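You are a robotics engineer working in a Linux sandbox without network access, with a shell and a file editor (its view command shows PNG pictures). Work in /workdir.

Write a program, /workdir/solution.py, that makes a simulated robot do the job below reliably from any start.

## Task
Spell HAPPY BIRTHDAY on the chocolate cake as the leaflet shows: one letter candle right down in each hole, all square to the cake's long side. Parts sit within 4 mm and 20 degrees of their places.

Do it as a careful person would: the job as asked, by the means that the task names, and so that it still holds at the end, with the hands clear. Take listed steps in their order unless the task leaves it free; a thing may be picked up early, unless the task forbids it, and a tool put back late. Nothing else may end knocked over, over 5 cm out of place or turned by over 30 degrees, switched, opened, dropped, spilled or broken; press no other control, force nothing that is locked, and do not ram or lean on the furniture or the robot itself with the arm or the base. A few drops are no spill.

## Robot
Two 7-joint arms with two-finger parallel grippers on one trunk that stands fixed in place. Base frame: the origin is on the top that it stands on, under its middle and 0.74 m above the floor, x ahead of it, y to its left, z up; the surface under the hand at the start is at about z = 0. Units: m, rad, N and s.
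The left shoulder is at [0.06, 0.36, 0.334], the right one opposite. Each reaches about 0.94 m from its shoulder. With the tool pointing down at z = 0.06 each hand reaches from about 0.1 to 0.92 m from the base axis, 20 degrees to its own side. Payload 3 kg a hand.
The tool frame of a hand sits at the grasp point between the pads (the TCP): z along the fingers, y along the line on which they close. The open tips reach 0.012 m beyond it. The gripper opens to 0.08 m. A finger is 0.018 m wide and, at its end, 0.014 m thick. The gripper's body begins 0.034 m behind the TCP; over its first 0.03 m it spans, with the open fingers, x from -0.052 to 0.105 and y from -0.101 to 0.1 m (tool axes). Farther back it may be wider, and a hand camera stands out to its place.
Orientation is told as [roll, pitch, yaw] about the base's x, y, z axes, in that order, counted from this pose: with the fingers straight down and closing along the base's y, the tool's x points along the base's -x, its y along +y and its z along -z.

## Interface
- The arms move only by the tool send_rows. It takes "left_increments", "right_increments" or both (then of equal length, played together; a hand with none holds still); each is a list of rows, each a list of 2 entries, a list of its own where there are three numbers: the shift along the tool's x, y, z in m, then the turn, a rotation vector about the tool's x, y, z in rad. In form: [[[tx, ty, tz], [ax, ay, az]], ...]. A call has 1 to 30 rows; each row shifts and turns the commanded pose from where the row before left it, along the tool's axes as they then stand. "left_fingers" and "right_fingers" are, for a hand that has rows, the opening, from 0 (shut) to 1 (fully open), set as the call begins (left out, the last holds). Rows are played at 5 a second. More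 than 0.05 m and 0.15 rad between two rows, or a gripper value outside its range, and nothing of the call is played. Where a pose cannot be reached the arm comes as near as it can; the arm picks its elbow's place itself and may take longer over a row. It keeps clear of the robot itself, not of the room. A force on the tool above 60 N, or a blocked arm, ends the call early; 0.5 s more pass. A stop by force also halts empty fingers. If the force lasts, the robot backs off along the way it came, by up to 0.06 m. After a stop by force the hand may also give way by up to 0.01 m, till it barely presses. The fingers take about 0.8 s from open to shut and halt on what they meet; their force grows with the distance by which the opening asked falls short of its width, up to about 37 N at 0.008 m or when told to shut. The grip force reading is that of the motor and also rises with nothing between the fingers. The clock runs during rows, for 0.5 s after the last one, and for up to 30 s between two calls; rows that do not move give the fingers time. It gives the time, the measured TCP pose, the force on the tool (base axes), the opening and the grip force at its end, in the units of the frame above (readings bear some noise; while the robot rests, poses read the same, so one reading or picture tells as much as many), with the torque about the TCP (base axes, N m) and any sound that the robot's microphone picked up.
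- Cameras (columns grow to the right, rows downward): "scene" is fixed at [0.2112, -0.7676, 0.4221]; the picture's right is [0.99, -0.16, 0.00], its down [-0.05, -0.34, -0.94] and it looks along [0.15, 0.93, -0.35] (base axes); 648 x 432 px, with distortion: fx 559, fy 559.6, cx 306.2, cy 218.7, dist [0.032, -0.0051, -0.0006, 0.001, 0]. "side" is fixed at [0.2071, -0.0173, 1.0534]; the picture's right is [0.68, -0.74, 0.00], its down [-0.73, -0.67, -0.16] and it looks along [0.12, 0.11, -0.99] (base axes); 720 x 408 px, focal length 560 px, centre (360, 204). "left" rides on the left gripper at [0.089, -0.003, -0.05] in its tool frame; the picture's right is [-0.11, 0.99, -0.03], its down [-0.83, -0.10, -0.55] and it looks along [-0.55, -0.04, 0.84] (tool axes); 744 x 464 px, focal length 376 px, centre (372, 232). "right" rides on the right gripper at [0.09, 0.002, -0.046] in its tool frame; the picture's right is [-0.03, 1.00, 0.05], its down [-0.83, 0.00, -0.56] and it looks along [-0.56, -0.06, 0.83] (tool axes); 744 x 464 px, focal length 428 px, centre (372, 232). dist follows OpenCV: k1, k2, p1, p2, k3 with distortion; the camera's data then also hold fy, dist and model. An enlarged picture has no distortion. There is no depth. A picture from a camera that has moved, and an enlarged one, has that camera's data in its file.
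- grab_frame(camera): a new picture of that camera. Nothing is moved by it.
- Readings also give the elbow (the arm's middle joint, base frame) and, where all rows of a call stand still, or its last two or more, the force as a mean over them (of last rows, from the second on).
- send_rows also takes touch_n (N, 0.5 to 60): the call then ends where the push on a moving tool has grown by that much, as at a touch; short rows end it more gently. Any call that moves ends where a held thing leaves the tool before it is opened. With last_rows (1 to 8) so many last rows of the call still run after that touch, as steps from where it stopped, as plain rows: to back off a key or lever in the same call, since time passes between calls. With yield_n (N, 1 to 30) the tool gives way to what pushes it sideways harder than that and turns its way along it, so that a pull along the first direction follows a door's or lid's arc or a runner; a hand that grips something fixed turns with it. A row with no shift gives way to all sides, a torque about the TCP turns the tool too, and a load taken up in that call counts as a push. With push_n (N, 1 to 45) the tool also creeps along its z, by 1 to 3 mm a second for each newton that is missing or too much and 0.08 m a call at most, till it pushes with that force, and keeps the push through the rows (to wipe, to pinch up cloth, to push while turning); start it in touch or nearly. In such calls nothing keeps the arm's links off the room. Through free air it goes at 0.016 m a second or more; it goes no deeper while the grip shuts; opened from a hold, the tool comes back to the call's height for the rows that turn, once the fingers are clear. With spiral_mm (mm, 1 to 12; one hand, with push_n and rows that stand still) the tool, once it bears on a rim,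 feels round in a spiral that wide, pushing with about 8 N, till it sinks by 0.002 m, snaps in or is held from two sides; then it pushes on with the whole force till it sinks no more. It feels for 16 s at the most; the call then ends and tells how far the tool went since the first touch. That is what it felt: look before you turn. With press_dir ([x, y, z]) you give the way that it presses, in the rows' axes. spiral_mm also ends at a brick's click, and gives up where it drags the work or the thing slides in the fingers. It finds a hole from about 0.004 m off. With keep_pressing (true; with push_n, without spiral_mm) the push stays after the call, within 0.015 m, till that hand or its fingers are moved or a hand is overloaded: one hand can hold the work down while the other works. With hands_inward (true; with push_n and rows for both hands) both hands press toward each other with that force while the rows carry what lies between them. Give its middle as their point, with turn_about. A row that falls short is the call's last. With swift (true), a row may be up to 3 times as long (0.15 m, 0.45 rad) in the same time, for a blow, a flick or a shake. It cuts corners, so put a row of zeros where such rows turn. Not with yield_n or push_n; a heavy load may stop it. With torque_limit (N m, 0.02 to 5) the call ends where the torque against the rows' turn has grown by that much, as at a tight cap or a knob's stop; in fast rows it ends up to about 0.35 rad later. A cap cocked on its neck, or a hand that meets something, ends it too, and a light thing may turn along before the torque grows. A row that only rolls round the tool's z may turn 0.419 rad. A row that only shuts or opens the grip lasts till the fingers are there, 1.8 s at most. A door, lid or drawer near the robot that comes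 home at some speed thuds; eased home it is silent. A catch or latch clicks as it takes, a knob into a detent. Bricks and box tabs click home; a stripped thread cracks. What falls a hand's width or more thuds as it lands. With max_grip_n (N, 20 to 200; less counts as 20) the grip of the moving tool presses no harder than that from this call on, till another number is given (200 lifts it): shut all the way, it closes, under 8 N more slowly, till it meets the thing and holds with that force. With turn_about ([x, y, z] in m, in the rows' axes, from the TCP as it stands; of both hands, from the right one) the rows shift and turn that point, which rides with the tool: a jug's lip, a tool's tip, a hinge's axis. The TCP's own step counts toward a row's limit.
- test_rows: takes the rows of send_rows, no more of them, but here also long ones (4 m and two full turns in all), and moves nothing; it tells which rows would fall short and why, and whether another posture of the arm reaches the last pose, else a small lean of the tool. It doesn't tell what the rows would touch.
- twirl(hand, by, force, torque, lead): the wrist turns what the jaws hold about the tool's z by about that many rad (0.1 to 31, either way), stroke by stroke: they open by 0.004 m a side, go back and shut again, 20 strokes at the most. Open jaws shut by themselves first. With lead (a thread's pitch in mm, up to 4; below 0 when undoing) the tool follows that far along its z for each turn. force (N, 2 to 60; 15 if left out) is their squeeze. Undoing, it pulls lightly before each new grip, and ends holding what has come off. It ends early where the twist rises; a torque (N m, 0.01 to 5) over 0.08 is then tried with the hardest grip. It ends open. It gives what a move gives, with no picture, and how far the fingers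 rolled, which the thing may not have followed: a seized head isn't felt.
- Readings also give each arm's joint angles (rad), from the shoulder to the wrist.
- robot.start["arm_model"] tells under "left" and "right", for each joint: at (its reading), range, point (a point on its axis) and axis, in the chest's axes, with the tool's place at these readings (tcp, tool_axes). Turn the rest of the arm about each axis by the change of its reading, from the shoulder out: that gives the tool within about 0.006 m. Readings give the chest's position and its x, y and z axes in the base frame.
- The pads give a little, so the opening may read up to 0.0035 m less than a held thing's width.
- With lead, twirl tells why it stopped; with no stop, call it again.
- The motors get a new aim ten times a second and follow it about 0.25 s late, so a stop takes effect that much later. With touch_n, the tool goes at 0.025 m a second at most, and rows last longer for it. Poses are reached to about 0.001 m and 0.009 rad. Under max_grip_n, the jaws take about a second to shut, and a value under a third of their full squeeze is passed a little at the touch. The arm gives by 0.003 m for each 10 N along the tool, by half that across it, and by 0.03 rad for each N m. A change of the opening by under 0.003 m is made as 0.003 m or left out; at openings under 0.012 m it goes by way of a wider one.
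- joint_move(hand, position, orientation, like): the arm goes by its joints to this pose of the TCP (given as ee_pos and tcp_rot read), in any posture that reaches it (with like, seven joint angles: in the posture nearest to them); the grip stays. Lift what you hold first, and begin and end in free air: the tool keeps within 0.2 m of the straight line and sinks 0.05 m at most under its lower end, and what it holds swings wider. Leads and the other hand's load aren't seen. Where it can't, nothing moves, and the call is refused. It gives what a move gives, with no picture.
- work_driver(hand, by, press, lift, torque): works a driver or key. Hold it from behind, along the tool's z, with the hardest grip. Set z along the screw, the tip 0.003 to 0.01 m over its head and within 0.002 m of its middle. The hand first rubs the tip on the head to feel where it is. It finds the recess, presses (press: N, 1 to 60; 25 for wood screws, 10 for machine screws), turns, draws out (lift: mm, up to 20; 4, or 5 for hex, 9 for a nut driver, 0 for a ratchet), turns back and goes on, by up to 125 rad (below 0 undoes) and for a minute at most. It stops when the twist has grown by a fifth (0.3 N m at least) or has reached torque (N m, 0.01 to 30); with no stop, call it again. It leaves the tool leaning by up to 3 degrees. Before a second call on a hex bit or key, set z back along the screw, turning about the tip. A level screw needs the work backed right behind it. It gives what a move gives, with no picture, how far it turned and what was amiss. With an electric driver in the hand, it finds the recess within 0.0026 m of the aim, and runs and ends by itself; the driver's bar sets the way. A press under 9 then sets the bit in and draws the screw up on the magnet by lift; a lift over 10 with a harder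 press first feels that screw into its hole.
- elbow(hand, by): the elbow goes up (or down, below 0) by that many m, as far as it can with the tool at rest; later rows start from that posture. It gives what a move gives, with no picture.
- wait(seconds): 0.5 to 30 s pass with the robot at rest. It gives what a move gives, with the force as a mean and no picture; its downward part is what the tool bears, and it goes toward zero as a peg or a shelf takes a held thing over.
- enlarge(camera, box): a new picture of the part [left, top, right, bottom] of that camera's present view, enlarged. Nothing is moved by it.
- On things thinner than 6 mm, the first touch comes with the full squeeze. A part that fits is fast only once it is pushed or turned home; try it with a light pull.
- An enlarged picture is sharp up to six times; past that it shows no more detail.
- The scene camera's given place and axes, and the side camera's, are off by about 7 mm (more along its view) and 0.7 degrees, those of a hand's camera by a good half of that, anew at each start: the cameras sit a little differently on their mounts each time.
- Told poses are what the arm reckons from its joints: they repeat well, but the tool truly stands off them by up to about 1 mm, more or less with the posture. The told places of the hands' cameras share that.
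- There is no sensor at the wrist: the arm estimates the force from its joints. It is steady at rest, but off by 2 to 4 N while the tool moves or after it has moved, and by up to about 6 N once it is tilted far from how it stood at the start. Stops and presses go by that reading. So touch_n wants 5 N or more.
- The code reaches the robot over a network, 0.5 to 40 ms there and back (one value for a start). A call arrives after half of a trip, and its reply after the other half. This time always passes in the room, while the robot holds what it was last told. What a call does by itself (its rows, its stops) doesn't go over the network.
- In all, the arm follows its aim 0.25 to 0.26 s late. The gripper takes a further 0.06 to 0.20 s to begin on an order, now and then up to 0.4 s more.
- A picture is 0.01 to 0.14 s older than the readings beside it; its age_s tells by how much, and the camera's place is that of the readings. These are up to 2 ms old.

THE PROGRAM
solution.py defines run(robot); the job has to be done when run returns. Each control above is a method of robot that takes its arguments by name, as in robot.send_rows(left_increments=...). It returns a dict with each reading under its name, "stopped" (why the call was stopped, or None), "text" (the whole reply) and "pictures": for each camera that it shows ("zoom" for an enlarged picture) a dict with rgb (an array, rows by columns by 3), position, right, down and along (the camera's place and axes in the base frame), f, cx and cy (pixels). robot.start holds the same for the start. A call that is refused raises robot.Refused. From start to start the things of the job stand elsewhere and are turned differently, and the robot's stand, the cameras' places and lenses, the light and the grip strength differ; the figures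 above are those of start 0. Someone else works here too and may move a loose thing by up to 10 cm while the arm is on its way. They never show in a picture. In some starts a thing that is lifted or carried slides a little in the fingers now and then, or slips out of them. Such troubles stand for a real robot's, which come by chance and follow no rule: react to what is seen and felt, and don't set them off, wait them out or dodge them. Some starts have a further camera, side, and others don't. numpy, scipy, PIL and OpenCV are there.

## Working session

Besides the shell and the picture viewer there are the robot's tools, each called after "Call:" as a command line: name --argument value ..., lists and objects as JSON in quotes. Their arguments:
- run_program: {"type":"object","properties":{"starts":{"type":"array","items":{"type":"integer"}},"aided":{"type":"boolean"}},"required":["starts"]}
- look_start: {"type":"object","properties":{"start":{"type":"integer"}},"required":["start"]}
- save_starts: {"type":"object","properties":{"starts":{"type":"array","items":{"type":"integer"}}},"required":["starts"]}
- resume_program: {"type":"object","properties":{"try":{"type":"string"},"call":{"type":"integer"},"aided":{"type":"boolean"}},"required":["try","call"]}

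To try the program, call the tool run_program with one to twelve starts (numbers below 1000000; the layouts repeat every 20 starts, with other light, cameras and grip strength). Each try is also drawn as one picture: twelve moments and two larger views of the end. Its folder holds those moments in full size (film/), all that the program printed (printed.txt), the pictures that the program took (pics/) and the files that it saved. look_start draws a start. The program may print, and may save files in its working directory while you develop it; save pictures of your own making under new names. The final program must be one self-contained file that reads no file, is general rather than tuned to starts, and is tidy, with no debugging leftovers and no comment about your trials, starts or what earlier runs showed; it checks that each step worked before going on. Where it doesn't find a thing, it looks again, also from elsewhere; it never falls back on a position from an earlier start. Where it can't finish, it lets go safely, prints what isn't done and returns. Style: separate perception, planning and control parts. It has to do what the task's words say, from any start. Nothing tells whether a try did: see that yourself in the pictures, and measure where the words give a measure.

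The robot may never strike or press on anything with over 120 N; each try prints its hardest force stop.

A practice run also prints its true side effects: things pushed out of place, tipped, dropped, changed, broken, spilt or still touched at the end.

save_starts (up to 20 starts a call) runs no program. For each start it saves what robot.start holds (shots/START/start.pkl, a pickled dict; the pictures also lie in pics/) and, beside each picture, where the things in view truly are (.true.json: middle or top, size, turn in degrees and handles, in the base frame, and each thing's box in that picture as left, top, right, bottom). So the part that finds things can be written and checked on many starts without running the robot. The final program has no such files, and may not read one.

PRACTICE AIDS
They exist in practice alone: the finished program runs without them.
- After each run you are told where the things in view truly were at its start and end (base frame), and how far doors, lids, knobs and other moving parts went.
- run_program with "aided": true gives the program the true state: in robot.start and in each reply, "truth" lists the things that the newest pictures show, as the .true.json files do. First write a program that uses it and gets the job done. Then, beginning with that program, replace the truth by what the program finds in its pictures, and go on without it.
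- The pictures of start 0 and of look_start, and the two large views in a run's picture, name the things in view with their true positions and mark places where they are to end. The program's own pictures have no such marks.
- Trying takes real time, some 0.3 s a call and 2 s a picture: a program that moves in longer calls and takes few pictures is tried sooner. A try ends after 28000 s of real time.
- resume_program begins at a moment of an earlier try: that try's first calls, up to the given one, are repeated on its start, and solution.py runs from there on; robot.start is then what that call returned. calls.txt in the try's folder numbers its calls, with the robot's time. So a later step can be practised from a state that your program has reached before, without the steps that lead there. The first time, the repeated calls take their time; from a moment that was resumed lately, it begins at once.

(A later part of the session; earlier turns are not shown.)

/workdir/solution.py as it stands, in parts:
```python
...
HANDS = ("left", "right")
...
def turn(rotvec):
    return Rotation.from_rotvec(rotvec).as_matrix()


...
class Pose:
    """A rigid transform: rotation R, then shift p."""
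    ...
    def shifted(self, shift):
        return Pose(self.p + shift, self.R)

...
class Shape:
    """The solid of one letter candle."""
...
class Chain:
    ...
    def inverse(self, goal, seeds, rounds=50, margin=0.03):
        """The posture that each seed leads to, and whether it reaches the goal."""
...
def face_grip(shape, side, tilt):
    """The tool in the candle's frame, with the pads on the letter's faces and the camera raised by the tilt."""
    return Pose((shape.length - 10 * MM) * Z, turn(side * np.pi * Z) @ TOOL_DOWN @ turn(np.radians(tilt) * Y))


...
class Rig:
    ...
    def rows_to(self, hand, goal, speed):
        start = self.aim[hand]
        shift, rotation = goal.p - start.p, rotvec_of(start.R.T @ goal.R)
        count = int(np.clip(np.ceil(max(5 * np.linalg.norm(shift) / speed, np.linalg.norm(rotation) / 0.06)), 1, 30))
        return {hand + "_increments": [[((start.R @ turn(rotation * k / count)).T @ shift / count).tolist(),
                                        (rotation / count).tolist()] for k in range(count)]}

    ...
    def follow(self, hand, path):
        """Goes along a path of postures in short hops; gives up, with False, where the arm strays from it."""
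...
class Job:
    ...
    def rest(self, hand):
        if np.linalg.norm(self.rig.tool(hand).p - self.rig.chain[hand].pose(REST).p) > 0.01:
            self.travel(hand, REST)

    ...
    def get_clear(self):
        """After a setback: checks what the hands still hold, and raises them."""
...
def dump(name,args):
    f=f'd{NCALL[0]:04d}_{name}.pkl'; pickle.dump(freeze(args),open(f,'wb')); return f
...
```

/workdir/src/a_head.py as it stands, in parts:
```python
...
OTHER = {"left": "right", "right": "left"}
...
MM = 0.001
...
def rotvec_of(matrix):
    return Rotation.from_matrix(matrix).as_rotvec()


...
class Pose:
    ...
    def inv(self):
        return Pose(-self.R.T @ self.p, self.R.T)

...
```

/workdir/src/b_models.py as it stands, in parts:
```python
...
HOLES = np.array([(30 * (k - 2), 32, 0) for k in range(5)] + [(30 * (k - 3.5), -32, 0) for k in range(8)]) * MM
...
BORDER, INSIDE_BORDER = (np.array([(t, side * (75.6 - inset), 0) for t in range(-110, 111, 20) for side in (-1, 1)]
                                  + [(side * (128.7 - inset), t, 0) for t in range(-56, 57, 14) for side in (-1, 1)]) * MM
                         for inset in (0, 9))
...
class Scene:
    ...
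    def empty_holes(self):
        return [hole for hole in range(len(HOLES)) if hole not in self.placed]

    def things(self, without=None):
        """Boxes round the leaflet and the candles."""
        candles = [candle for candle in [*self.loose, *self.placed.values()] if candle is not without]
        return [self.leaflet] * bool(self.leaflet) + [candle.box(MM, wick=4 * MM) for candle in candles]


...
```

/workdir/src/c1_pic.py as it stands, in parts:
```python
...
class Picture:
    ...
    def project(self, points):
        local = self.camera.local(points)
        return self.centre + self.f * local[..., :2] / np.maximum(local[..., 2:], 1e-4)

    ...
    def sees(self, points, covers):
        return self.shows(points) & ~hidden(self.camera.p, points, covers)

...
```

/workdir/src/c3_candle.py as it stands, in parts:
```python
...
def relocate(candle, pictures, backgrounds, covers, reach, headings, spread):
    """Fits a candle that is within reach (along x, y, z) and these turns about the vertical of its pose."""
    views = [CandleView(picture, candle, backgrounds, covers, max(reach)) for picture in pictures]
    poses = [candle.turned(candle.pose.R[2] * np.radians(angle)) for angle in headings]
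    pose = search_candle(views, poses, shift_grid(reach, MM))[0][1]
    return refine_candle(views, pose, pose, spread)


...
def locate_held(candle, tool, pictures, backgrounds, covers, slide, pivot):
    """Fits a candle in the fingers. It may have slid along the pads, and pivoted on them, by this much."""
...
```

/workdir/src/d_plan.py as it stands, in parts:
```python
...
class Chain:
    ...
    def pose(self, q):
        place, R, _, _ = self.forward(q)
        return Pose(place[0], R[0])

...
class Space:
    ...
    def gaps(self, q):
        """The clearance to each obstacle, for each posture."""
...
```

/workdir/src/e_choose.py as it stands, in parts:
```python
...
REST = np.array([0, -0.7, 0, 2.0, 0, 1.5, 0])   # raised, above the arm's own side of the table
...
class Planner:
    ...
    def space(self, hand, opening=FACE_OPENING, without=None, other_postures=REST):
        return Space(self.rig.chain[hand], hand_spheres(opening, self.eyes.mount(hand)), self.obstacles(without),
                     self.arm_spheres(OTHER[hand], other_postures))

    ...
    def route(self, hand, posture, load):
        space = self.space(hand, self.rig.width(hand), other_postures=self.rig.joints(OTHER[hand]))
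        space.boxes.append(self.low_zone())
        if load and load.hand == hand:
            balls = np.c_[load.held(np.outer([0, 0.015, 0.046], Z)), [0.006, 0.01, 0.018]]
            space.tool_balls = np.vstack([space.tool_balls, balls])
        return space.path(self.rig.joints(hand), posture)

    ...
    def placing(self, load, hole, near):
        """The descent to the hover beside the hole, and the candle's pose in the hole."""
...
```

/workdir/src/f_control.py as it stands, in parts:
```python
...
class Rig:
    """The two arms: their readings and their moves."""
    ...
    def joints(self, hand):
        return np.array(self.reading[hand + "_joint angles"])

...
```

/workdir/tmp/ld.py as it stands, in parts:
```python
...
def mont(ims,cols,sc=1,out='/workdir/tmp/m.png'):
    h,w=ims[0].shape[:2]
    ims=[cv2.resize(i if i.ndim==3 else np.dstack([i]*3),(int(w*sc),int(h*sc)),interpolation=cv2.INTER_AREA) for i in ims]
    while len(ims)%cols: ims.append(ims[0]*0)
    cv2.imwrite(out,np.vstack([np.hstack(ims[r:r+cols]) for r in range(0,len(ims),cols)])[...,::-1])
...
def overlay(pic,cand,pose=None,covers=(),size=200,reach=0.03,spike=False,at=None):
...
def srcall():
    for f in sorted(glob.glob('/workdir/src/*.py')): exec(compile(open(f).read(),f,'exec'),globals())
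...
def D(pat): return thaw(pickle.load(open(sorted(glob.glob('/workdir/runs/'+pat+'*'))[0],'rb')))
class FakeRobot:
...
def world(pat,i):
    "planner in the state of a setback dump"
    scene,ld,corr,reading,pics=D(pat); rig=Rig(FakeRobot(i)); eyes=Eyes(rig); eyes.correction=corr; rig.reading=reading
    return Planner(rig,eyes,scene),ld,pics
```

View /workdir/tmp/m.png

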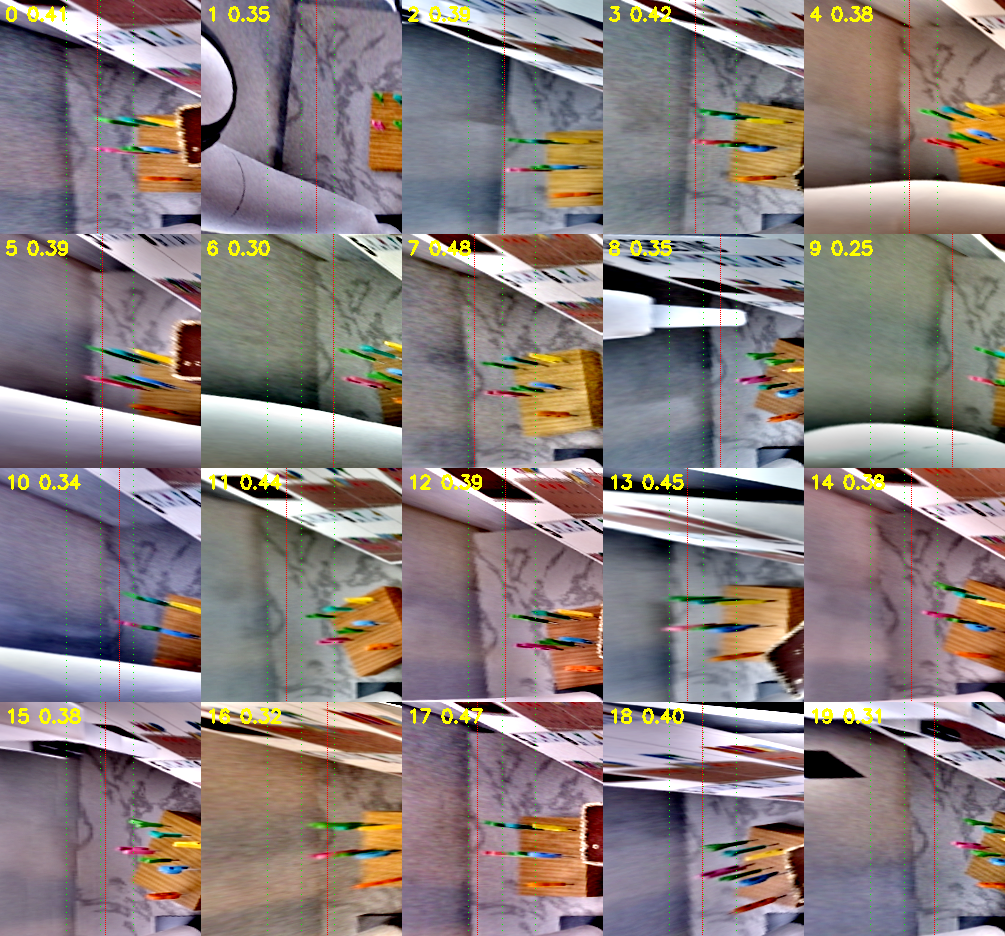

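```bash
cd /workdir && c(){ grep -B$3 -E "^ *$2 .*SETBACK" runs/018_start$1/log.txt | grep -v "      " | sed -e 's/array//g; s/np.float64//g' | cut -c17-250; echo; }; c 1 105 3; c 1 156 6; c 1 204 3; c 3 315 4; c 4 404 5; c 5 194 3; c 2 274 8; c 2 336 4; c 2 441 4;  grep -B9 -E "^ *274 .*SETBACK" runs/018_start2/log.txt | cut -c1-130
```

```text
 184   top [ 0.81   0.031 -0.021  2.452  0.003  0.658 -0.531] watch [ 1.021 -0.43   0.176  2.871  2.488 -0.189 -2.265] [-0.169 -0.255  0.132]
 185 SETBACK the left arm refused a move: it found no way there; nothing moved [([ 0.007, -0.702,  0.   ,  2.002, -0.005,  1.499,  0.005]), ([ 0.81 ,  0.031, -0.021,  2.452,  0.003,  0.658, -0.531])]

 312   top [ 0.714  0.028  0.073  2.456 -0.005  0.658 -0.525] watch [ 1.02  -0.43   0.178  2.87   2.489 -0.189 -2.265] [-0.169 -0.255  0.132]
 328   locate_held A sup 0.93 [0.46 0.89] tip [-3.3  0.1  0.6] mid [0.2 0.2 0.4] rot [-0.1  4.4 -0.2] true err [-0.3 -0.9  0.5] tilt 3 yaw -105.0
 330   locate_held A sup 0.91 [0.43 0.71] tip [-2.7 -0.1  1. ] mid [0.1 0.1 0.9] rot [-0.3  3.4 -0.4] true err [-0.1 -0.8  0.9] tilt 3 yaw -105.0
 330 SETBACK the spike of the A doesn't show clearly [([ 1.063, -0.435,  0.178,  2.896,  2.368, -0.194, -2.108]), ([ 0.782,  0.183,  0.005,  2.471,  0.   ,  0.487, -0.529])]

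 473   top [ 0.759  0.033  0.03   2.449 -0.002  0.665 -0.531] watch [ 1.021 -0.43   0.176  2.871  2.488 -0.189 -2.265] [-0.169 -0.255  0.132]
 474 SETBACK the left arm refused a move: it found no way there; nothing moved [([ 0.003, -0.698,  0.002,  2.   , -0.002,  1.499,  0.003]), ([ 0.759,  0.033,  0.03 ,  2.449, -0.002,  0.665, -0.531])]

 615 SETBACK the left arm refused a move: it found no way there; nothing moved [([-0.504, -0.124,  1.026,  2.4  , -0.117,  1.307,  0.763]), ([-0.002, -0.7  ,  0.   ,  1.998,  0.003,  1.503, -0.003])]

 898   candles 5 of 5 Y[356. 311.] H[345. 370.] T[430. 325.] A[ 349. -313.] D[ 419. -287.]
 922   top [ 0.895  0.265  0.044  2.112 -0.017  0.763 -0.429] watch [ 1.093 -0.47  -1.226  2.838 -2.472 -0.239  1.385] [-0.182  0.158  0.105]
 934 SETBACK the right arm refused a move: it found no way there; nothing moved [([ 0.895,  0.267,  0.044,  2.11 , -0.017,  0.763, -0.429]), ([ 0.002, -0.154,  0.002,  0.824, -0.005,  2.131, -0.002])]

 439   top [ 0.82   0.183  0.087  2.258 -0.031  0.702 -0.611] watch [ 1.092 -0.474 -0.798  2.959 -2.448  0.017  1.77 ] [-0.174 -0.166  0.105]
 452 SETBACK the left arm refused a move: it found no way there; nothing moved [([ 0.546, -0.627, -0.609,  2.944, -2.492,  0.271,  1.895]), ([ 0.82 ,  0.183,  0.087,  2.258, -0.031,  0.702, -0.611])]

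 575   top [ 0.927  0.367  0.304  1.92  -0.307  1.269 -0.325] watch [-0.132  0.023  0.54   2.039  0.113  1.297 -2.802] [-0.047  0.328  0.267]
 586   locate_held Y sup 0.85 [0.95 0.89] tip [  2.5  -0.4 -12.1] mid [ -1.9  -0.1 -12.4] rot [-0.3 -5.5 -0.6] true err [-0.7 -0.1  1.4] tilt 6 yaw 82.0
 594 SETBACK the left arm fell short: out of reach [([ 0.939,  0.524,  0.26 ,  1.869, -0.396,  1.255, -0.29 ]), ([-0.037,  0.021,  0.443,  2.039,  0.117,  1.297, -2.806])]

 714   relocate Y sup 0.89 [] tip [ 1.2 -0.2  0.6] mid [-0.7  1.1  0.5] rot [-1.6 -2.4  0.5] true err [-0.5 -0.5  0.7] tilt 3 yaw 82.0
 715 PICK 5 B ('right', ([0.223, 0.27 , 0.006]), 'tilt', (24.0), (1.32), ([ 0.437,  0.555,  0.858,  2.08 , -0.582,  0.355, -3.185]))
 715 SETBACK the left arm found no clear way [([ 0.77 ,  0.393,  0.449,  1.874, -0.389,  1.363, -0.318]), ([ 0.11 , -0.038,  0.23 ,  2.11 ,  0.169,  1.269, -2.688])]

 890   relocate I sup 0.78 [] tip [-1.   0.9  2.3] mid [-0.2 -0.5  2.2] rot [ 1.8  1.  -0.3] true err [0.4 1.2 2.4] tilt 3 yaw 82.0
 890 PICK 7 R ('left', ([ 0.191, -0.279,  0.005]), 'tilt', (24.0), (2.77), ([ 0.574,  0.638,  0.746,  2.055, -0.761,  0.288, -3.001]))
 895 SETBACK the left arm can't get down to the R [([ 0.562,  0.644,  0.757,  2.054, -0.798,  0.295, -2.974]), ([ 0.002, -0.702,  0.002,  2.002, -0.002,  1.503,  0.002])]

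 263   420   66/ 570       send_ [0.369 0.395 0.192] 0.0087 [-0.2, -0.3, 0.1] [(array([-14.1,   0.3,  33.6]), 5)]
 264   422   66/ 573       joint [0.435 0.16  0.205] 0.0087 [0.7, 1.4, -1.0] [(array([-14.6,   0.3,  32.4]), 12)]
 265   424   66/ 575       joint [ 0.283 -0.132  0.194] 0.0087 [-0.2, 2.1, -1.7] [(array([-14.7,   0.6,  33.1]), 5)]
 265   427   67/ 575   top [ 0.927  0.367  0.304  1.92  -0.307  1.269 -0.325] watch [-0.132  0.023  0.54   2.039  0.113  1.297 -2.
 269   432   67/ 584       send_ [ 0.284 -0.133  0.13 ] 0.0087 [-1.6, 2.4, 3.2] [(array([-13.5,   0.5,  32.1]), 6)]
 271   434   67/ 586   locate_held Y sup 0.85 [0.95 0.89] tip [  2.5  -0.4 -12.1] mid [ -1.9  -0.1 -12.4] rot [-0.3 -5.5 -0.6] tru
 272   434   67/ 590       send_ [ 0.308 -0.119  0.139] 0.0087 [-1.0, 1.9, -1.2] [(array([-14.2,  -1. ,  31.8]), 3)]
 273   437   67/ 591       send_ [ 0.308 -0.12   0.133] 0.0087 [-1.2, 2.5, -0.7] [(array([-14.8,  -0.9,  31.6]), 3)]
 274   438   67/ 594       send_ [ 0.309 -0.121  0.128] 0.009 [2.0, 1.8, 11.0] [(array([-13.8,   0.4,  31.1]), 2)]
 274   440   67/ 594 SETBACK the left arm fell short: out of reach [array([ 0.939,  0.524,  0.26 ,  1.869, -0.396,  1.255, -0.29 ]
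```

```bash
cd /workdir && awk '$1>=250 && $1<=263' runs/018_start2/log.txt | sed -e 's/array//g; s/np.float64//g' | cut -c1-5,22-160; echo; grep -h locate_held runs/018_start*/log.txt | awk '{print}' | sed -e 's/true err.*//' | python -c "
import sys,re
import numpy as np
R=[]
for l in sys.stdin:
    v=[list(map(float,x.split())) for x in re.findall(r'\[([^\]]*)\]',l)]
    R.append(v[0]+v[2]+v[3])
    if np.abs(v[2]).max()>3 or np.abs(v[3]).max()>6 or min(v[0])<0.6: print(l[:5],l[24:].strip())
print(len(R))
"
```

```text
 251   relocate P sup 0.88 [] tip [ 0.5 -0.9 -0. ] mid [-1.2 -0.3 -0. ] rot [-0.8 -2.1  0.7] true err [-1.2 -0.2  0.1] tilt 2 yaw -98.0
 251 PICK 4 Y ('left', ([0.369, 0.395, 0.005]), 'tilt', (24.0), (0.47), ([-0.101, -0.384, -0.189,  2.861,  0.405,  0.881,  0.849]))
 257   relocate Y sup 0.89 [] tip [ 0.2 -0.  -0. ] mid [ 0.2 -0.  -0. ] rot [-0.   0.  -0.9] true err [-0.8 -0.8 -0.1] tilt 4 yaw -100.0
 259   relocate Y sup 0.97 [] tip [0.3 0.1 0. ] mid [0.3 0.1 0. ] rot [ 0.  -0.   0.2] true err [-0.8 -0.5 -0.1] tilt 4 yaw -100.0
 262       send_ [0.37  0.395 0.086] 0.0087 [-0.2, -0.3, -0.9] [(([-14.9,  -0.3,  33. ]), 5)]
 263       send_ [0.369 0.395 0.192] 0.0087 [-0.2, -0.3, 0.1] [(([-14.1,   0.3,  33.6]), 5)]

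 154  ocate_held A sup 0.93 [0.46 0.89] tip [-3.3  0.1  0.6] mid [0.2 0.2 0.4] rot [-0.1  4.4 -0.2]
 156  ocate_held A sup 0.91 [0.43 0.71] tip [-2.7 -0.1  1. ] mid [0.1 0.1 0.9] rot [-0.3  3.4 -0.4]
 168  ocate_held P sup 0.68 [0.93 0.92] tip [ 0.1 -0.2 -1.1] mid [-3.2 -0.2 -1.2] rot [-0.1 -4.2  0.3]
 271  ocate_held Y sup 0.85 [0.95 0.89] tip [  2.5  -0.4 -12.1] mid [ -1.9  -0.1 -12.4] rot [-0.3 -5.5 -0.6]
 328  ocate_held Y sup 0.77 [0.95 0.89] tip [-4.9  0.6 -3.6] mid [-2.9  0.3 -3.6] rot [0.4 2.6 0.4]
 197  ocate_held Y sup 0.78 [0.92 0.93] tip [  1.2   0.1 -13.5] mid [ -2.4  -0.1 -13.7] rot [ 0.3 -4.4  0.2]
 113  ocate_held A sup 0.95 [0.93 0.4 ] tip [-0.1  0.3  0. ] mid [ 1.3  0.3 -0. ] rot [ 0.   1.7 -0.6]
 115  ocate_held A sup 0.96 [0.96 0.29] tip [0.1 0.4 0.3] mid [1.3 0.3 0.3] rot [ 0.1  1.5 -0.2]
 260  ocate_held Y sup 0.82 [0.94 0.38] tip [ 2.1  0.6 -0.2] mid [-0.3  0.4 -0.2] rot [ 0.2 -3.  -0.1]
 262  ocate_held Y sup 0.86 [0.96 0.54] tip [2.5 0.8 0.2] mid [-0.5  0.6  0.1] rot [ 0.3 -3.6 -0. ]
 291  ocate_held B sup 0.82 [0.81 0.84] tip [  2.7   0.3 -12. ] mid [ -0.9   0.1 -12.2] rot [ 0.1 -4.5  0.6]
 580  ocate_held A sup 0.92 [0.94 0.51] tip [-0.1  0.4  0.1] mid [1.1 0.3 0.1] rot [ 0.2  1.5 -0.2]
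 388  ocate_held A sup 0.77 [0.82 0.  ] tip [ 0.5 -0.8 -0. ] mid [ 2.1 -0.3 -0.1] rot [-0.6  2.   0.9]
 390  ocate_held A sup 0.76 [0.74 0.  ] tip [ 0.3 -0.8  0.3] mid [ 2.1 -0.3  0.2] rot [-0.7  2.3  0.6]
 436  ocate_held A sup 0.90 [0.85 0.  ] tip [ 0.5 -0.8  0.2] mid [ 2.1 -0.2  0.1] rot [-0.8  2.   0.6]
 438  ocate_held A sup 0.83 [0.8 0. ] tip [ 0.2 -0.8  0.6] mid [ 2.1 -0.2  0.5] rot [-0.8  2.3  0.7]
 486  ocate_held A sup 0.73 [0.87 0.21] tip [ 1.  -0.8  0.7] mid [ 2.1 -0.3  0.7] rot [-0.7  1.4  0.8]
 488  ocate_held A sup 0.65 [0.79 0.  ] tip [ 0.4 -0.8  0. ] mid [ 1.7 -0.1  0. ] rot [-1.   1.7  0.3]
58
```

```bash
cd /workdir && f(){ awk -v a=$2 -v b=$3 '$1>=a && $1<=b' runs/018_start$1/log.txt | grep -v relocate | sed -e 's/array//g; s/np.float64//g' | cut -c1-5,22-130; echo; }; f 3 175 203; f 4 266 297; grep -h PICK runs/018_start*/log.txt | sed -e 's/.*PICK//; s/array.*tilt.,//; s/np.float64//g; s/, array.*//' | tr -d "()'," | tr '\n' ';'
```

```text
 175       send_ [0.352 0.018 0.102] 0.0264 [0.3, 0.6, 2.3] [(([-34. ,   0.4,  29.6]), 1), (([-2. , -0.2, 27.6]), 
 178 PICK 4 Y ('left', ([0.45 , 0.415, 0.006]), 'tilt', (0.0), (0.66), ([-0.102, -0.227, -0.037,  2.725, -0.014,  
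 188       send_ [0.449 0.413 0.089] 0.009 [0.9, -0.4, 0.7] [(([-0.3,  0.4, 37. ]), 4)]
 189       send_ [0.45  0.414 0.197] 0.009 [-0.3, 0.7, 0.8] [(([-1.4, -0.3, 36.8]), 4)]
 190       joint [0.464 0.196 0.2  ] 0.009 [1.1, 0.1, 0.8] [(([-1. ,  0.4, 37.4]), 5)]
 191       joint [ 0.351 -0.017  0.2  ] 0.009 [0.7, 1.4, 0.6] [(([-0.5,  0.1, 37.2]), 4)]
 191   top [ 0.67  -0.005  0.243  2.454  0.005  0.695 -3.136] watch [ 0.483  0.456  0.077  1.389  0.134  1.616 -2.
 195       send_ [ 0.351 -0.018  0.137] 0.0092 [-0.2, 1.3, 8.6] [(([-0.9, -0.2, 37.1]), 4)]
 197   locate_held Y sup 0.78 [0.92 0.93] tip [  1.2   0.1 -13.5] mid [ -2.4  -0.1 -13.7] rot [ 0.3 -4.4  0.2] tru
 198       send_ [ 0.371 -0.007  0.146] 0.0088 [1.3, 0.3, 1.4] [(([ 1.2,  0.2, 39.8]), 3)]
 199       send_ [ 0.371 -0.007  0.14 ] 0.0088 [-0.1, 0.0, -0.2] [(([ 1.1, -0. , 39.4]), 3)]
 200       send_ [ 0.371 -0.007  0.131] 0.009 [-1.4, -0.6, 0.5] [(([ 0.2,  0.2, 38.5]), 1)]
 201       send_ [ 0.371 -0.007  0.115] 0.009 [1.1, 0.1, 0.2] [(([ 0.1,  0.2, 38.9]), 1)]
 202       send_ [ 0.371 -0.007  0.115] 0.026 [1.0, 0.1, 0.2] [(([-1.2,  0.4, 39.9]), 3)]

 266       send_ [ 0.34  -0.007  0.092] 0.009 [-1.2, 2.2, 1.7] [(([-0.5,  0.5, 20.9]), 1)]
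 267       send_ [ 0.34  -0.007  0.092] 0.026 [-1.2, 2.0, 1.9] [(([ 0.8, -0.3, 22.8]), 3)]
 270 PICK 5 B ('right', ([0.292, 0.239, 0.002]), 'tilt', (0.0), (0.65), ([ 0.817,  0.482,  0.424,  1.833, -0.25 , 
 282       send_ [0.292 0.24  0.082] 0.0088 [-1.5, 0.1, -1.9] [(([-0.4, -0.3, 34.9]), 4)]
 283       send_ [0.292 0.239 0.19 ] 0.0088 [-0.7, 0.9, -2.2] [(([ 0.3, -0.4, 34.7]), 4)]
 284       joint [0.38  0.07  0.248] 0.0088 [-1.4, 0.9, -1.9] [(([-0.9, -0.5, 35. ]), 10)]
 285       joint [ 0.411 -0.164  0.19 ] 0.0088 [0.2, 1.9, -1.2] [(([-0.4,  0.6, 35.1]), 4)]
 285   top [-0.476 -0.342  1.045  2.683  0.473  0.691  1.546] watch [ 0.463  0.428  0.088  1.498  0.333  1.292 -2.
 289       send_ [ 0.411 -0.162  0.126] 0.0088 [-5.9, -1.9, 16.0] [(([ 0.1,  0.7, 34. ]), 4)]
 291   locate_held B sup 0.82 [0.81 0.84] tip [  2.7   0.3 -12. ] mid [ -0.9   0.1 -12.2] rot [ 0.1 -4.5  0.6] tru
 292       send_ [ 0.434 -0.157  0.134] 0.0088 [-1.9, -0.1, -1.6] [(([-0.5, -0.6, 33.8]), 2)]
 293       send_ [ 0.433 -0.157  0.129] 0.0088 [-1.1, 0.5, -1.8] [(([-0.8, -0.2, 34.1]), 2)]
 294       send_ [ 0.434 -0.157  0.12 ] 0.0088 [-1.2, -0.7, -1.7] [(([ 0. ,  0.3, 33.5]), 1)]
 295       send_ [ 0.434 -0.157  0.104] 0.0088 [-2.0, 1.8, 0.8] [(([-0.8,  0.5, 34.7]), 0)]
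 296       send_ [ 0.434 -0.157  0.104] 0.0258 [-2.1, 1.7, 0.8] [(([-0.6,  0.5, 35.5]), 1)]

 0 H left  0.0 0.74; 1 A right  0.0 0.98; 0 H left  0.0 1.32; 1 A right  0.0 0.99; 2 P right  0.0 0.87; 3 P left  0.0 1.91; 4 Y left  24.0 0.47; 5 B right  24.0 1.32; 5 B right  0.0 2.37; 6 I right  24.0 1.25; 7 R left  24.0 2.77; 7 R left  24.0 2.77; 7 R left  24.0 2.81; 0 H right  0.0 0.79; 1 A left  0.0 0.6; 2 P left  0.0 0.79; 3 P right  0.0 1.05; 4 Y left  0.0 0.66; 5 B right  0.0 1.07; 6 I right  24.0 0.54; 7 R left  0.0 0.81; 8 T left  0.0 0.58; 9 H left  12.0 0.53; 10 D right  0.0 0.6; 10 D None; 10 D None; 0 H right  0.0 0.62; 1 A left  0.0 0.56; 2 P left  0.0 0.86; 3 P right  12.0 0.62; 4 Y left  0.0 0.62; 5 B right  0.0 0.65; 6 I right  0.0 0.51; 7 R left  0.0 1.69; 8 T left  0.0 0.6; 9 H right  12.0 1.95; 10 D right  0.0 0.59; 11 A left  0.0 1.0; 12 Y left  24.0 0.41; 0 H right  0.0 0.54; 1 A left  0.0 0.78; 2 P right  0.0 0.97; 0 H right  0.0 0.64; 1 A left  0.0 0.57; 2 P right  0.0 0.59; 3 P right  0.0 1.03; 4 Y right  0.0 0.81; 5 B right  0.0 0.6; 6 I right  0.0 0.51; 7 R left  12.0 1.69; 8 T left  0.0 0.38; 9 H right  0.0 0.99; 10 D right  0.0 0.61; 11 A right  24.0 0.64;
```

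```bash
cd /workdir && cat > tmp/u4.py <<'E'
exec(open('/workdir/tmp/ld.py').read()); srcall()
ims=[]
for pat in ['018_start1/d0154_loc','018_start4/d0113_loc','018_start4/d0260_loc','018_start6/d0436_loc']:
    c,tool,pics,PAL,covers,sl,pv=D(pat); f=locate_held(c,tool,pics,PAL,covers,sl,pv)
    for p in pics: ims.append(overlay(p,c,f.pose,covers,300,0.035,True,f.pose(Z*0.02)))
for pat in ['018_start2/d0196_setb','018_start4/d0348_setb']:
    scene,ld,corr,reading,pics=D(pat); p=pics[-1]; im=p.rgb.copy(); cake=scene.cake
    for L,col in ((BORDER,(255,0,0)),(INSIDE_BORDER,(0,255,0)),(HOLES,(0,0,255))):
        pts=cake.pose((L+2*MM*Z*(L is not HOLES))*cake.scale)
        for u,s in zip(p.project(pts),p.sees(pts,scene.things())):
            if s: cv2.circle(im,tuple(np.rint(u).astype(int).tolist()),3,col,-1)
    im=cv2.resize(im,(600,374))[37:337]; ims+= [im[:,:300],im[:,300:]]
a=D('018_start3/d0429_reloc'); PAL=a[2]; f=relocate(*a); print(f.support,(a[0].pose.inv()@f.pose).p, np.degrees(rotvec_of((a[0].pose.inv()@f.pose).R)))
for p in a[1]: ims.append(overlay(p,a[0],f.pose,a[3],300,0.035))
a=D('018_start2/d0435_reloc'); PAL=a[2]; f=relocate(*a)
for p in a[1]: ims.append(overlay(p,a[0],f.pose,a[3],300,0.035))
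mont(ims,4)
E
ls runs/018_start2 | grep d04[34]; python tmp/u4.py
```

```text
d0436_relocate.pkl
d0441_setback.pkl
0.398522117438123 [ 0.0021  0.0009 -0.0024] [ -0.921   -1.8479 -26.6012]Traceback (most recent call last):
  File "/workdir/tmp/u4.py", line 15, in <module>
    a=D('018_start2/d0435_reloc'); PAL=a[2]; f=relocate(*a)
  File "<string>", line 47, in D
IndexError: list index out of range
```

View /workdir/tmp/m.png

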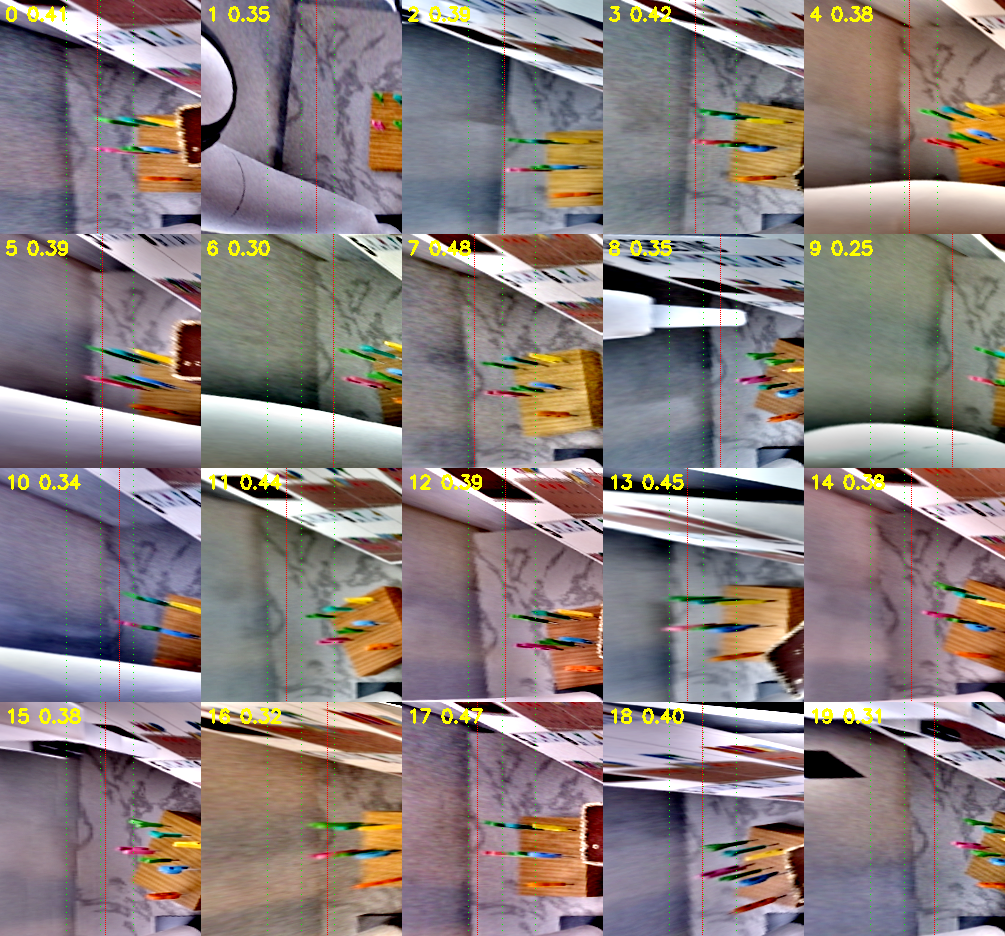

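```bash
cd /workdir && sed -i 's/d0435_reloc/d0436_reloc/' tmp/u4.py && python tmp/u4.py
```

```text
0.398522117438123 [ 0.0021  0.0009 -0.0024] [ -0.921   -1.8479 -26.6012]
```

View /workdir/tmp/m.png

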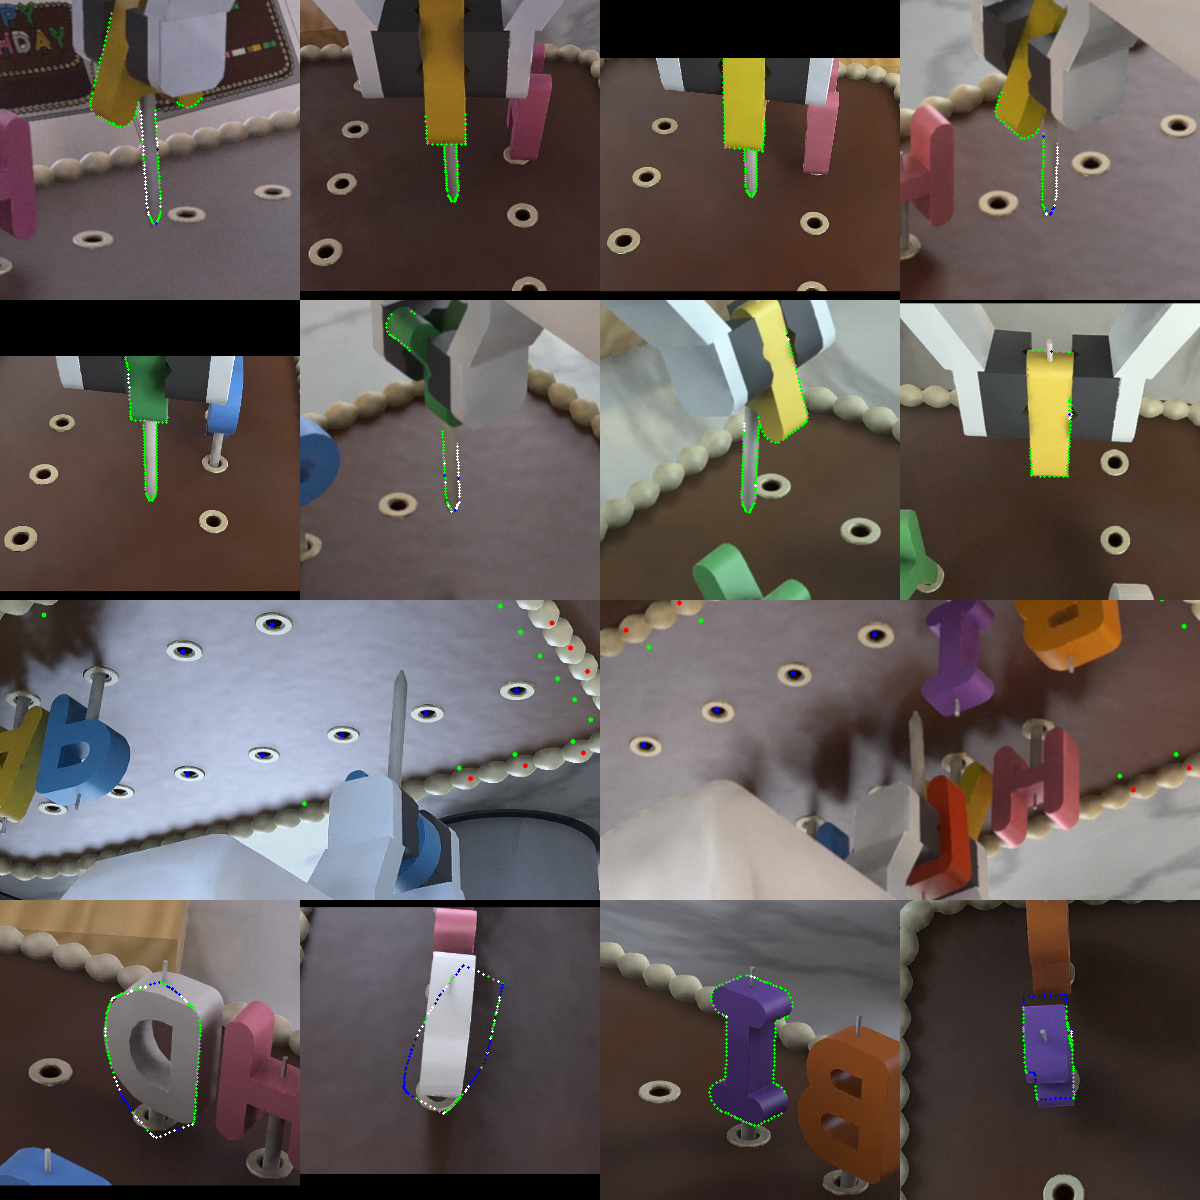

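```bash
cd /workdir && cat > tmp/u5.py <<'E'
exec(open('/workdir/tmp/ld.py').read()); srcall()
np.set_printoptions(precision=2)
def show(pat,i,hand,goal):
    P,ld,pics=world(pat,i); q=P.rig.joints(hand); ch=P.rig.chain[hand]
    if goal is None: goal=P.placing(ld,P.scene.empty_holes[0],q)[0].posture if ld else REST
    path=P.route(hand,np.array(goal),ld); a,b=path[:2]
    hops=int(np.abs((b-a)*[1,1,1,1,.6,.8,.4]).max()/0.7)+1; n=a+(b-a)/hops
    sp=P.space(hand,other_postures=P.rig.joints(OTHER[hand]))
    print(pat,len(path),q,'->',n,ch.pose(q).p,ch.pose(n).p,'self',sp.gaps(np.linspace(q,n,10))[-4:].min(1))
show('018_start1/d0105_setb',1,'left',[1.021,-0.43,0.176,2.871,2.488,-0.189,-2.265])
show('018_start3/d0315_setb',3,'left',None)
show('018_start4/d0404_setb',4,'right',[1.093,-0.47,-1.226,2.838,-2.472,-0.239,1.385])
show('018_start5/d0194_setb',5,'left',[1.092,-0.474,-0.798,2.959,-2.448,0.017,1.77])
ch=Rig(FakeRobot(0)).chain; print(ch['left'].low,ch['left'].high,ch['right'].low,ch['right'].high)
E
python tmp/u5.py; f(){ awk -v a=$2 -v b=$3 '$1>=a && $1<=b' runs/018_start$1/log.txt | grep -v relocate | sed -e 's/array//g; s/np.float64//g' | cut -c1-5,22-$4; echo; }; f 3 305 315 170; f 5 78 88 150; grep -A6 locate_held runs/018_start5/log.txt | sed -n 9,14p | sed -e 's/array//g' | cut -c1-5,22-150; cat tmp/t7.py | head -40
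```

```text
018_start1/d0105_setb 4 [ 0.01 -0.7   0.    2.   -0.01  1.5   0.01] -> [ 0.37 -0.69 -0.01  2.2   0.94  0.82 -0.93] [0.42 0.36 0.65] [0.45 0.14 0.7 ] self [0.38 0.31 0.11 0.2 ]
018_start3/d0315_setb 3 [-0.5  -0.12  1.03  2.4  -0.12  1.31  0.76] -> [-0.85  0.05  1.49  2.42 -0.25  1.25  0.7 ] [0.4  0.2  0.23] [0.38 0.17 0.19] self [0.24 0.18 0.13 0.31]
018_start4/d0404_setb 2 [ 0.   -0.15  0.    0.82 -0.01  2.13 -0.  ] -> [ 0.37 -0.26 -0.41  1.5  -0.83  1.34  0.46] [ 0.42 -0.36  0.85] [ 0.56 -0.55  0.77] self [0.55 0.32 0.05 0.22]
018_start5/d0194_setb 2 [ 0.55 -0.63 -0.61  2.94 -2.49  0.27  1.9 ] -> [ 1.09 -0.47 -0.8   2.96 -2.45  0.02  1.77] [0.42 0.3  0.25] [0.29 0.16 0.18] self [0.08 0.04 0.13 0.02]
[-2.86 -1.73 -2.86  0.1  -2.86 -0.58 -3.65] [2.86 1.73 2.86 3.04 2.86 3.12 2.08] [-2.86 -1.73 -2.86  0.1  -2.86 -0.58 -3.65] [2.86 1.73 2.86 3.04 2.86 3.12 2.08]
 311       send_ [0.439 0.352 0.09 ] 0.0094 [1.1, 1.6, 0.6] [(([-0.7,  0.1, 24. ]), 3)]
 312       send_ [0.44  0.353 0.197] 0.0094 [2.2, -1.3, 0.5] [(([-1. , -0.1, 24.7]), 3)]
 313       joint [0.423 0.286 0.348] 0.0094 [1.0, 0.9, 1.1] [(([-1. ,  0.4, 24.2]), 11)]
 314       joint [0.401 0.203 0.228] 0.0094 [0.8, 2.1, 0.7] [(([-1.3, -0.8, 23.8]), 33)]
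 315 SETBACK the left arm refused a move: it found no way there; nothing moved [([-0.504, -0.124,  1.026,  2.4  , -0.117,  1.307,  0.763]), ([-0.002, -0.7

  78       joint [0.392 0.118 0.182] 0.0084 [0.0, 0.6, -1.6] [(([-1. ,  0. , 20.9]), 3)]
  78   top [ 0.935  0.295  0.03   2.093 -0.014  0.754 -0.567] watch [-0.031  0.261  0.081  1.829  0.277  1.44  -2.649] [-0.222  0.288 
  82       send_ [0.393 0.118 0.118] 0.0084 [-0.2, 0.7, -0.3] [(([-0.8, -0.3, 20.7]), 3)]
  84   locate_held H sup 0.90 [0.69 0.84] tip [-0.6 -0.1 -1.3] mid [ 1.7  0.  -1.3] rot [-0.2  3.   0.6] true err [-0.3  0.2  0.3] til
  85       send_ [0.415 0.115 0.116] 0.0084 [-0.2, 1.6, -2.6] [(([-0.2, -0.7, 20.6]), 0)]
  86       send_ [0.415 0.115 0.11 ] 0.0084 [-1.7, 0.9, -1.1] [(([-0.2, -0.6, 20. ]), 0)]
  87       send_ [0.415 0.115 0.101] 0.0084 [0.8, 3.3, -3.2] [(([-0.3,  0.1, 21. ]), 0)]
  88    !! send_rows stopped in row 3 (right hand): the force on the tool changed by as much as was asked; the commanded pose now lies
  88       send_ [0.415 0.115 0.097] 0.0084 [2.0, 0.5, -0.5] [(([-1.2, -0.6, 20.5]), 0)]
  88 SETBACK the right arm fell short: stopped in row 3 (right hand): the force on the tool changed by as much as was asked; the comma

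 141   locate_held H sup 0.87 [0.75 0.9 ] tip [ 0.4 -0.3 -0.1] mid [ 0.2 -0.  -0.1] rot [-0.4 -0.3  0.9] true err [-0.3  0.3  0.2] til
 142       send_ [0.415 0.115 0.116] 0.0084 [1.1, -1.0, -1.2] [(([-0.2, -0.2, 20.5]), 0)]
 143       send_ [0.415 0.115 0.111] 0.0084 [0.9, 0.5, -0.2] [(([-0.2,  0.1, 20.5]), 0)]
 144       send_ [0.415 0.115 0.101] 0.0084 [1.0, -0.5, -1.4] [(([-0.4, -0.3, 20. ]), 0)]
 145       send_ [0.415 0.115 0.087] 0.0084 [-0.3, 0.5, -0.5] [(([-0.3, -0.1, 20.9]), 0)]
 146       send_ [0.415 0.115 0.087] 0.0265 [-0.3, 0.7, -0.3] [(([-0.2, -1.1, 22.9]), 2)]
exec(open('/workdir/tmp/t6.py').read().replace('for i in SETS','for i in (18,)'))
b=stands[0]; C=[picof(e,FIX['left']) for e in L if e['tag']=='stand' and e['hand']=='left']
for p in C: p.cast=colour_cast(p.rgb,[GREY,wood,choc])
print(find_spots(C,b,s,wood,cov)); print([(t['name'][7],t['centre']) for t in things(18) if 'letter' in t['name']])
mont([p.rgb for p in C],3,0.8)
```

```bash
cd /workdir && cat > tmp/u6.py <<'E'
exec(open('/workdir/tmp/ld.py').read()); srcall()
L=[]
for i in range(20):
    for t in things(i):
        if 'letter' in t['name']:
            c=np.array(t['centre']); r=np.hypot(c[0]-0.06,abs(c[1])-0.36)
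            if r<0.2: L.append((i,t['name'][7].upper(),t['centre'],t['yaw'])); print(L[-1],round(r,3))
open('/workdir/tmp/near.txt','w').write(repr(L))
E
python tmp/u6.py; cat src/*.py > solution.py; cat >> solution.py <<E
NEAR=$(cat tmp/near.txt)
import pickle
def run(robot):
    J=Job(robot); rig=J.rig; J.get_clear()
    for h in HANDS: J.rest(h)
    out=[]
    for i,l,c,yaw in NEAR:
        sh=Shape(l,1.0); cp=Pose(np.array(c)-0.031*Z,turn(Z*np.radians(yaw)))
        for h,side,tilt in product(HANDS,(0,1),(-12,0,12,24,36,50)):
            g=cp@face_grip(sh,side,tilt); d=rig.aim[h].inv()@g
            try: t=robot.test_rows(**{h+'_increments':[[d.p.tolist(),rotvec_of(d.R).tolist()]]})['text']
            except robot.Refused as e: t='REF '+str(e)
            out.append((i,l,h,side,tilt,g.p,g.R,t))
    pickle.dump(out,open('probe.pkl','wb'))
    q=np.array([0.574,0.638,0.746,2.055,-0.761,0.288,-3.001]); ch=rig.chain['left']
    up=ch.inverse(ch.pose(q).shifted(np.array([0.15,0.15,0.15])),q)[0][0]
    rig.follow('left',[rig.joints('left'),up,q])
    print(robot.test_rows(**rig.rows_to('left',rig.aim['left'].shifted(-0.135*Z),0.06))['text'])
E
```

```text
(1, 'R', [0.222, -0.27, 0.029], -92.0) 0.185
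(2, 'B', [0.223, 0.27, 0.036], -83.0) 0.186
(2, 'R', [0.192, -0.278, 0.036], -94.0) 0.155
(7, 'B', [0.255, 0.337, 0.031], -76.0) 0.196
(8, 'R', [0.217, -0.29, 0.026], -104.0) 0.172
(9, 'R', [0.176, -0.363, 0.037], -99.0) 0.116
(9, 'A', [0.253, -0.371, 0.037], -88.0) 0.193
(10, 'B', [0.201, 0.239, 0.032], -96.0) 0.186
(12, 'B', [0.195, 0.247, 0.029], -76.0) 0.176
(12, 'H', [0.254, 0.378, 0.029], -83.0) 0.195
(14, 'B', [0.234, 0.29, 0.029], -106.0) 0.188
(15, 'B', [0.23, 0.306, 0.033], -110.0) 0.178
(15, 'R', [0.23, -0.266, 0.033], -79.0) 0.194
(17, 'B', [0.256, 0.353, 0.035], -86.0) 0.196
(18, 'B', [0.239, 0.311, 0.034], -97.0) 0.186
```

Call:
run_program --starts '[2]' --aided true

```text
start 2: the program ran to its end; ended at 33 s after 374 calls; force stops 0; side effects: none; picture: runs/019_start2/film.png
truly, at the start (base frame, m): chocolate sheet cake middle [0.286, -0.051, 0.036], turned -98.0 degrees; letter h candle middle [0.341, -0.342, 0.036], turned -97.0 degrees; letter a candle middle [0.372, 0.276, 0.036], turned -86.0 degrees; letter p candle middle [0.267, -0.339, 0.036], turned -101.0 degrees; letter p candle middle [0.299, 0.274, 0.036], turned -97.0 degrees; letter y candle middle [0.37, 0.394, 0.036], turned -100.0 degrees; letter b candle middle [0.223, 0.27, 0.036], turned -83.0 degrees; letter i candle middle [0.34, -0.4, 0.036], turned -90.0 degrees; letter r candle middle [0.192, -0.278, 0.036], turned -94.0 degrees; letter t candle middle [0.37, 0.336, 0.036], turned -93.0 degrees; letter h candle middle [0.292, 0.391, 0.036], turned -90.0 degrees; letter d candle middle [0.342, -0.279, 0.036], turned -79.0 degrees; letter a candle middle [0.266, -0.279, 0.036], turned -83.0 degrees; letter y candle middle [0.297, 0.331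, 0.036], turned -79.0 degrees; birthday greeting leaflet middle [0.553, -0.03, 0.132], turned -96.0 degrees; large candle stand middle [0.296, 0.332, 0.012], turned -88.0 degrees
truly, at the end (base frame, m): chocolate sheet cake middle [0.286, -0.051, 0.036], turned -98.0 degrees; letter h candle middle [0.341, -0.342, 0.036], turned -97.0 degrees; letter a candle middle [0.372, 0.276, 0.036], turned -86.0 degrees; letter p candle middle [0.267, -0.339, 0.036], turned -101.0 degrees; letter p candle middle [0.299, 0.274, 0.036], turned -97.0 degrees; letter y candle middle [0.37, 0.394, 0.036], turned -100.0 degrees; letter b candle middle [0.223, 0.27, 0.036], turned -83.0 degrees; letter i candle middle [0.34, -0.4, 0.036], turned -90.0 degrees; letter r candle middle [0.192, -0.278, 0.036], turned -94.0 degrees; letter t candle middle [0.37, 0.336, 0.036], turned -93.0 degrees; letter h candle middle [0.292, 0.391, 0.036], turned -90.0 degrees; letter d candle middle [0.342, -0.279, 0.036], turned -79.0 degrees; letter a candle middle [0.266, -0.279, 0.036], turned -83.0 degrees; letter y candle middle [0.297, 0.331, 0.036], turned -79.0 degrees; small candle stand middle [0.266, -0.34, 0.012], turned -91.0 degrees; birthday greeting leaflet middle [0.553, -0.03, 0.132], turned -96.0 degrees
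left hand would fall short: row 4, 5, 6, 7, 8, 9, 10, 11, 12 (row 4: the arm would meet the robot's body; short by 0.011 m and 0.0 rad; no clear posture reaches the last pose from here; it does with the tool turned by [-0.262, 0.035, 0.0] rad about the base axes)
```

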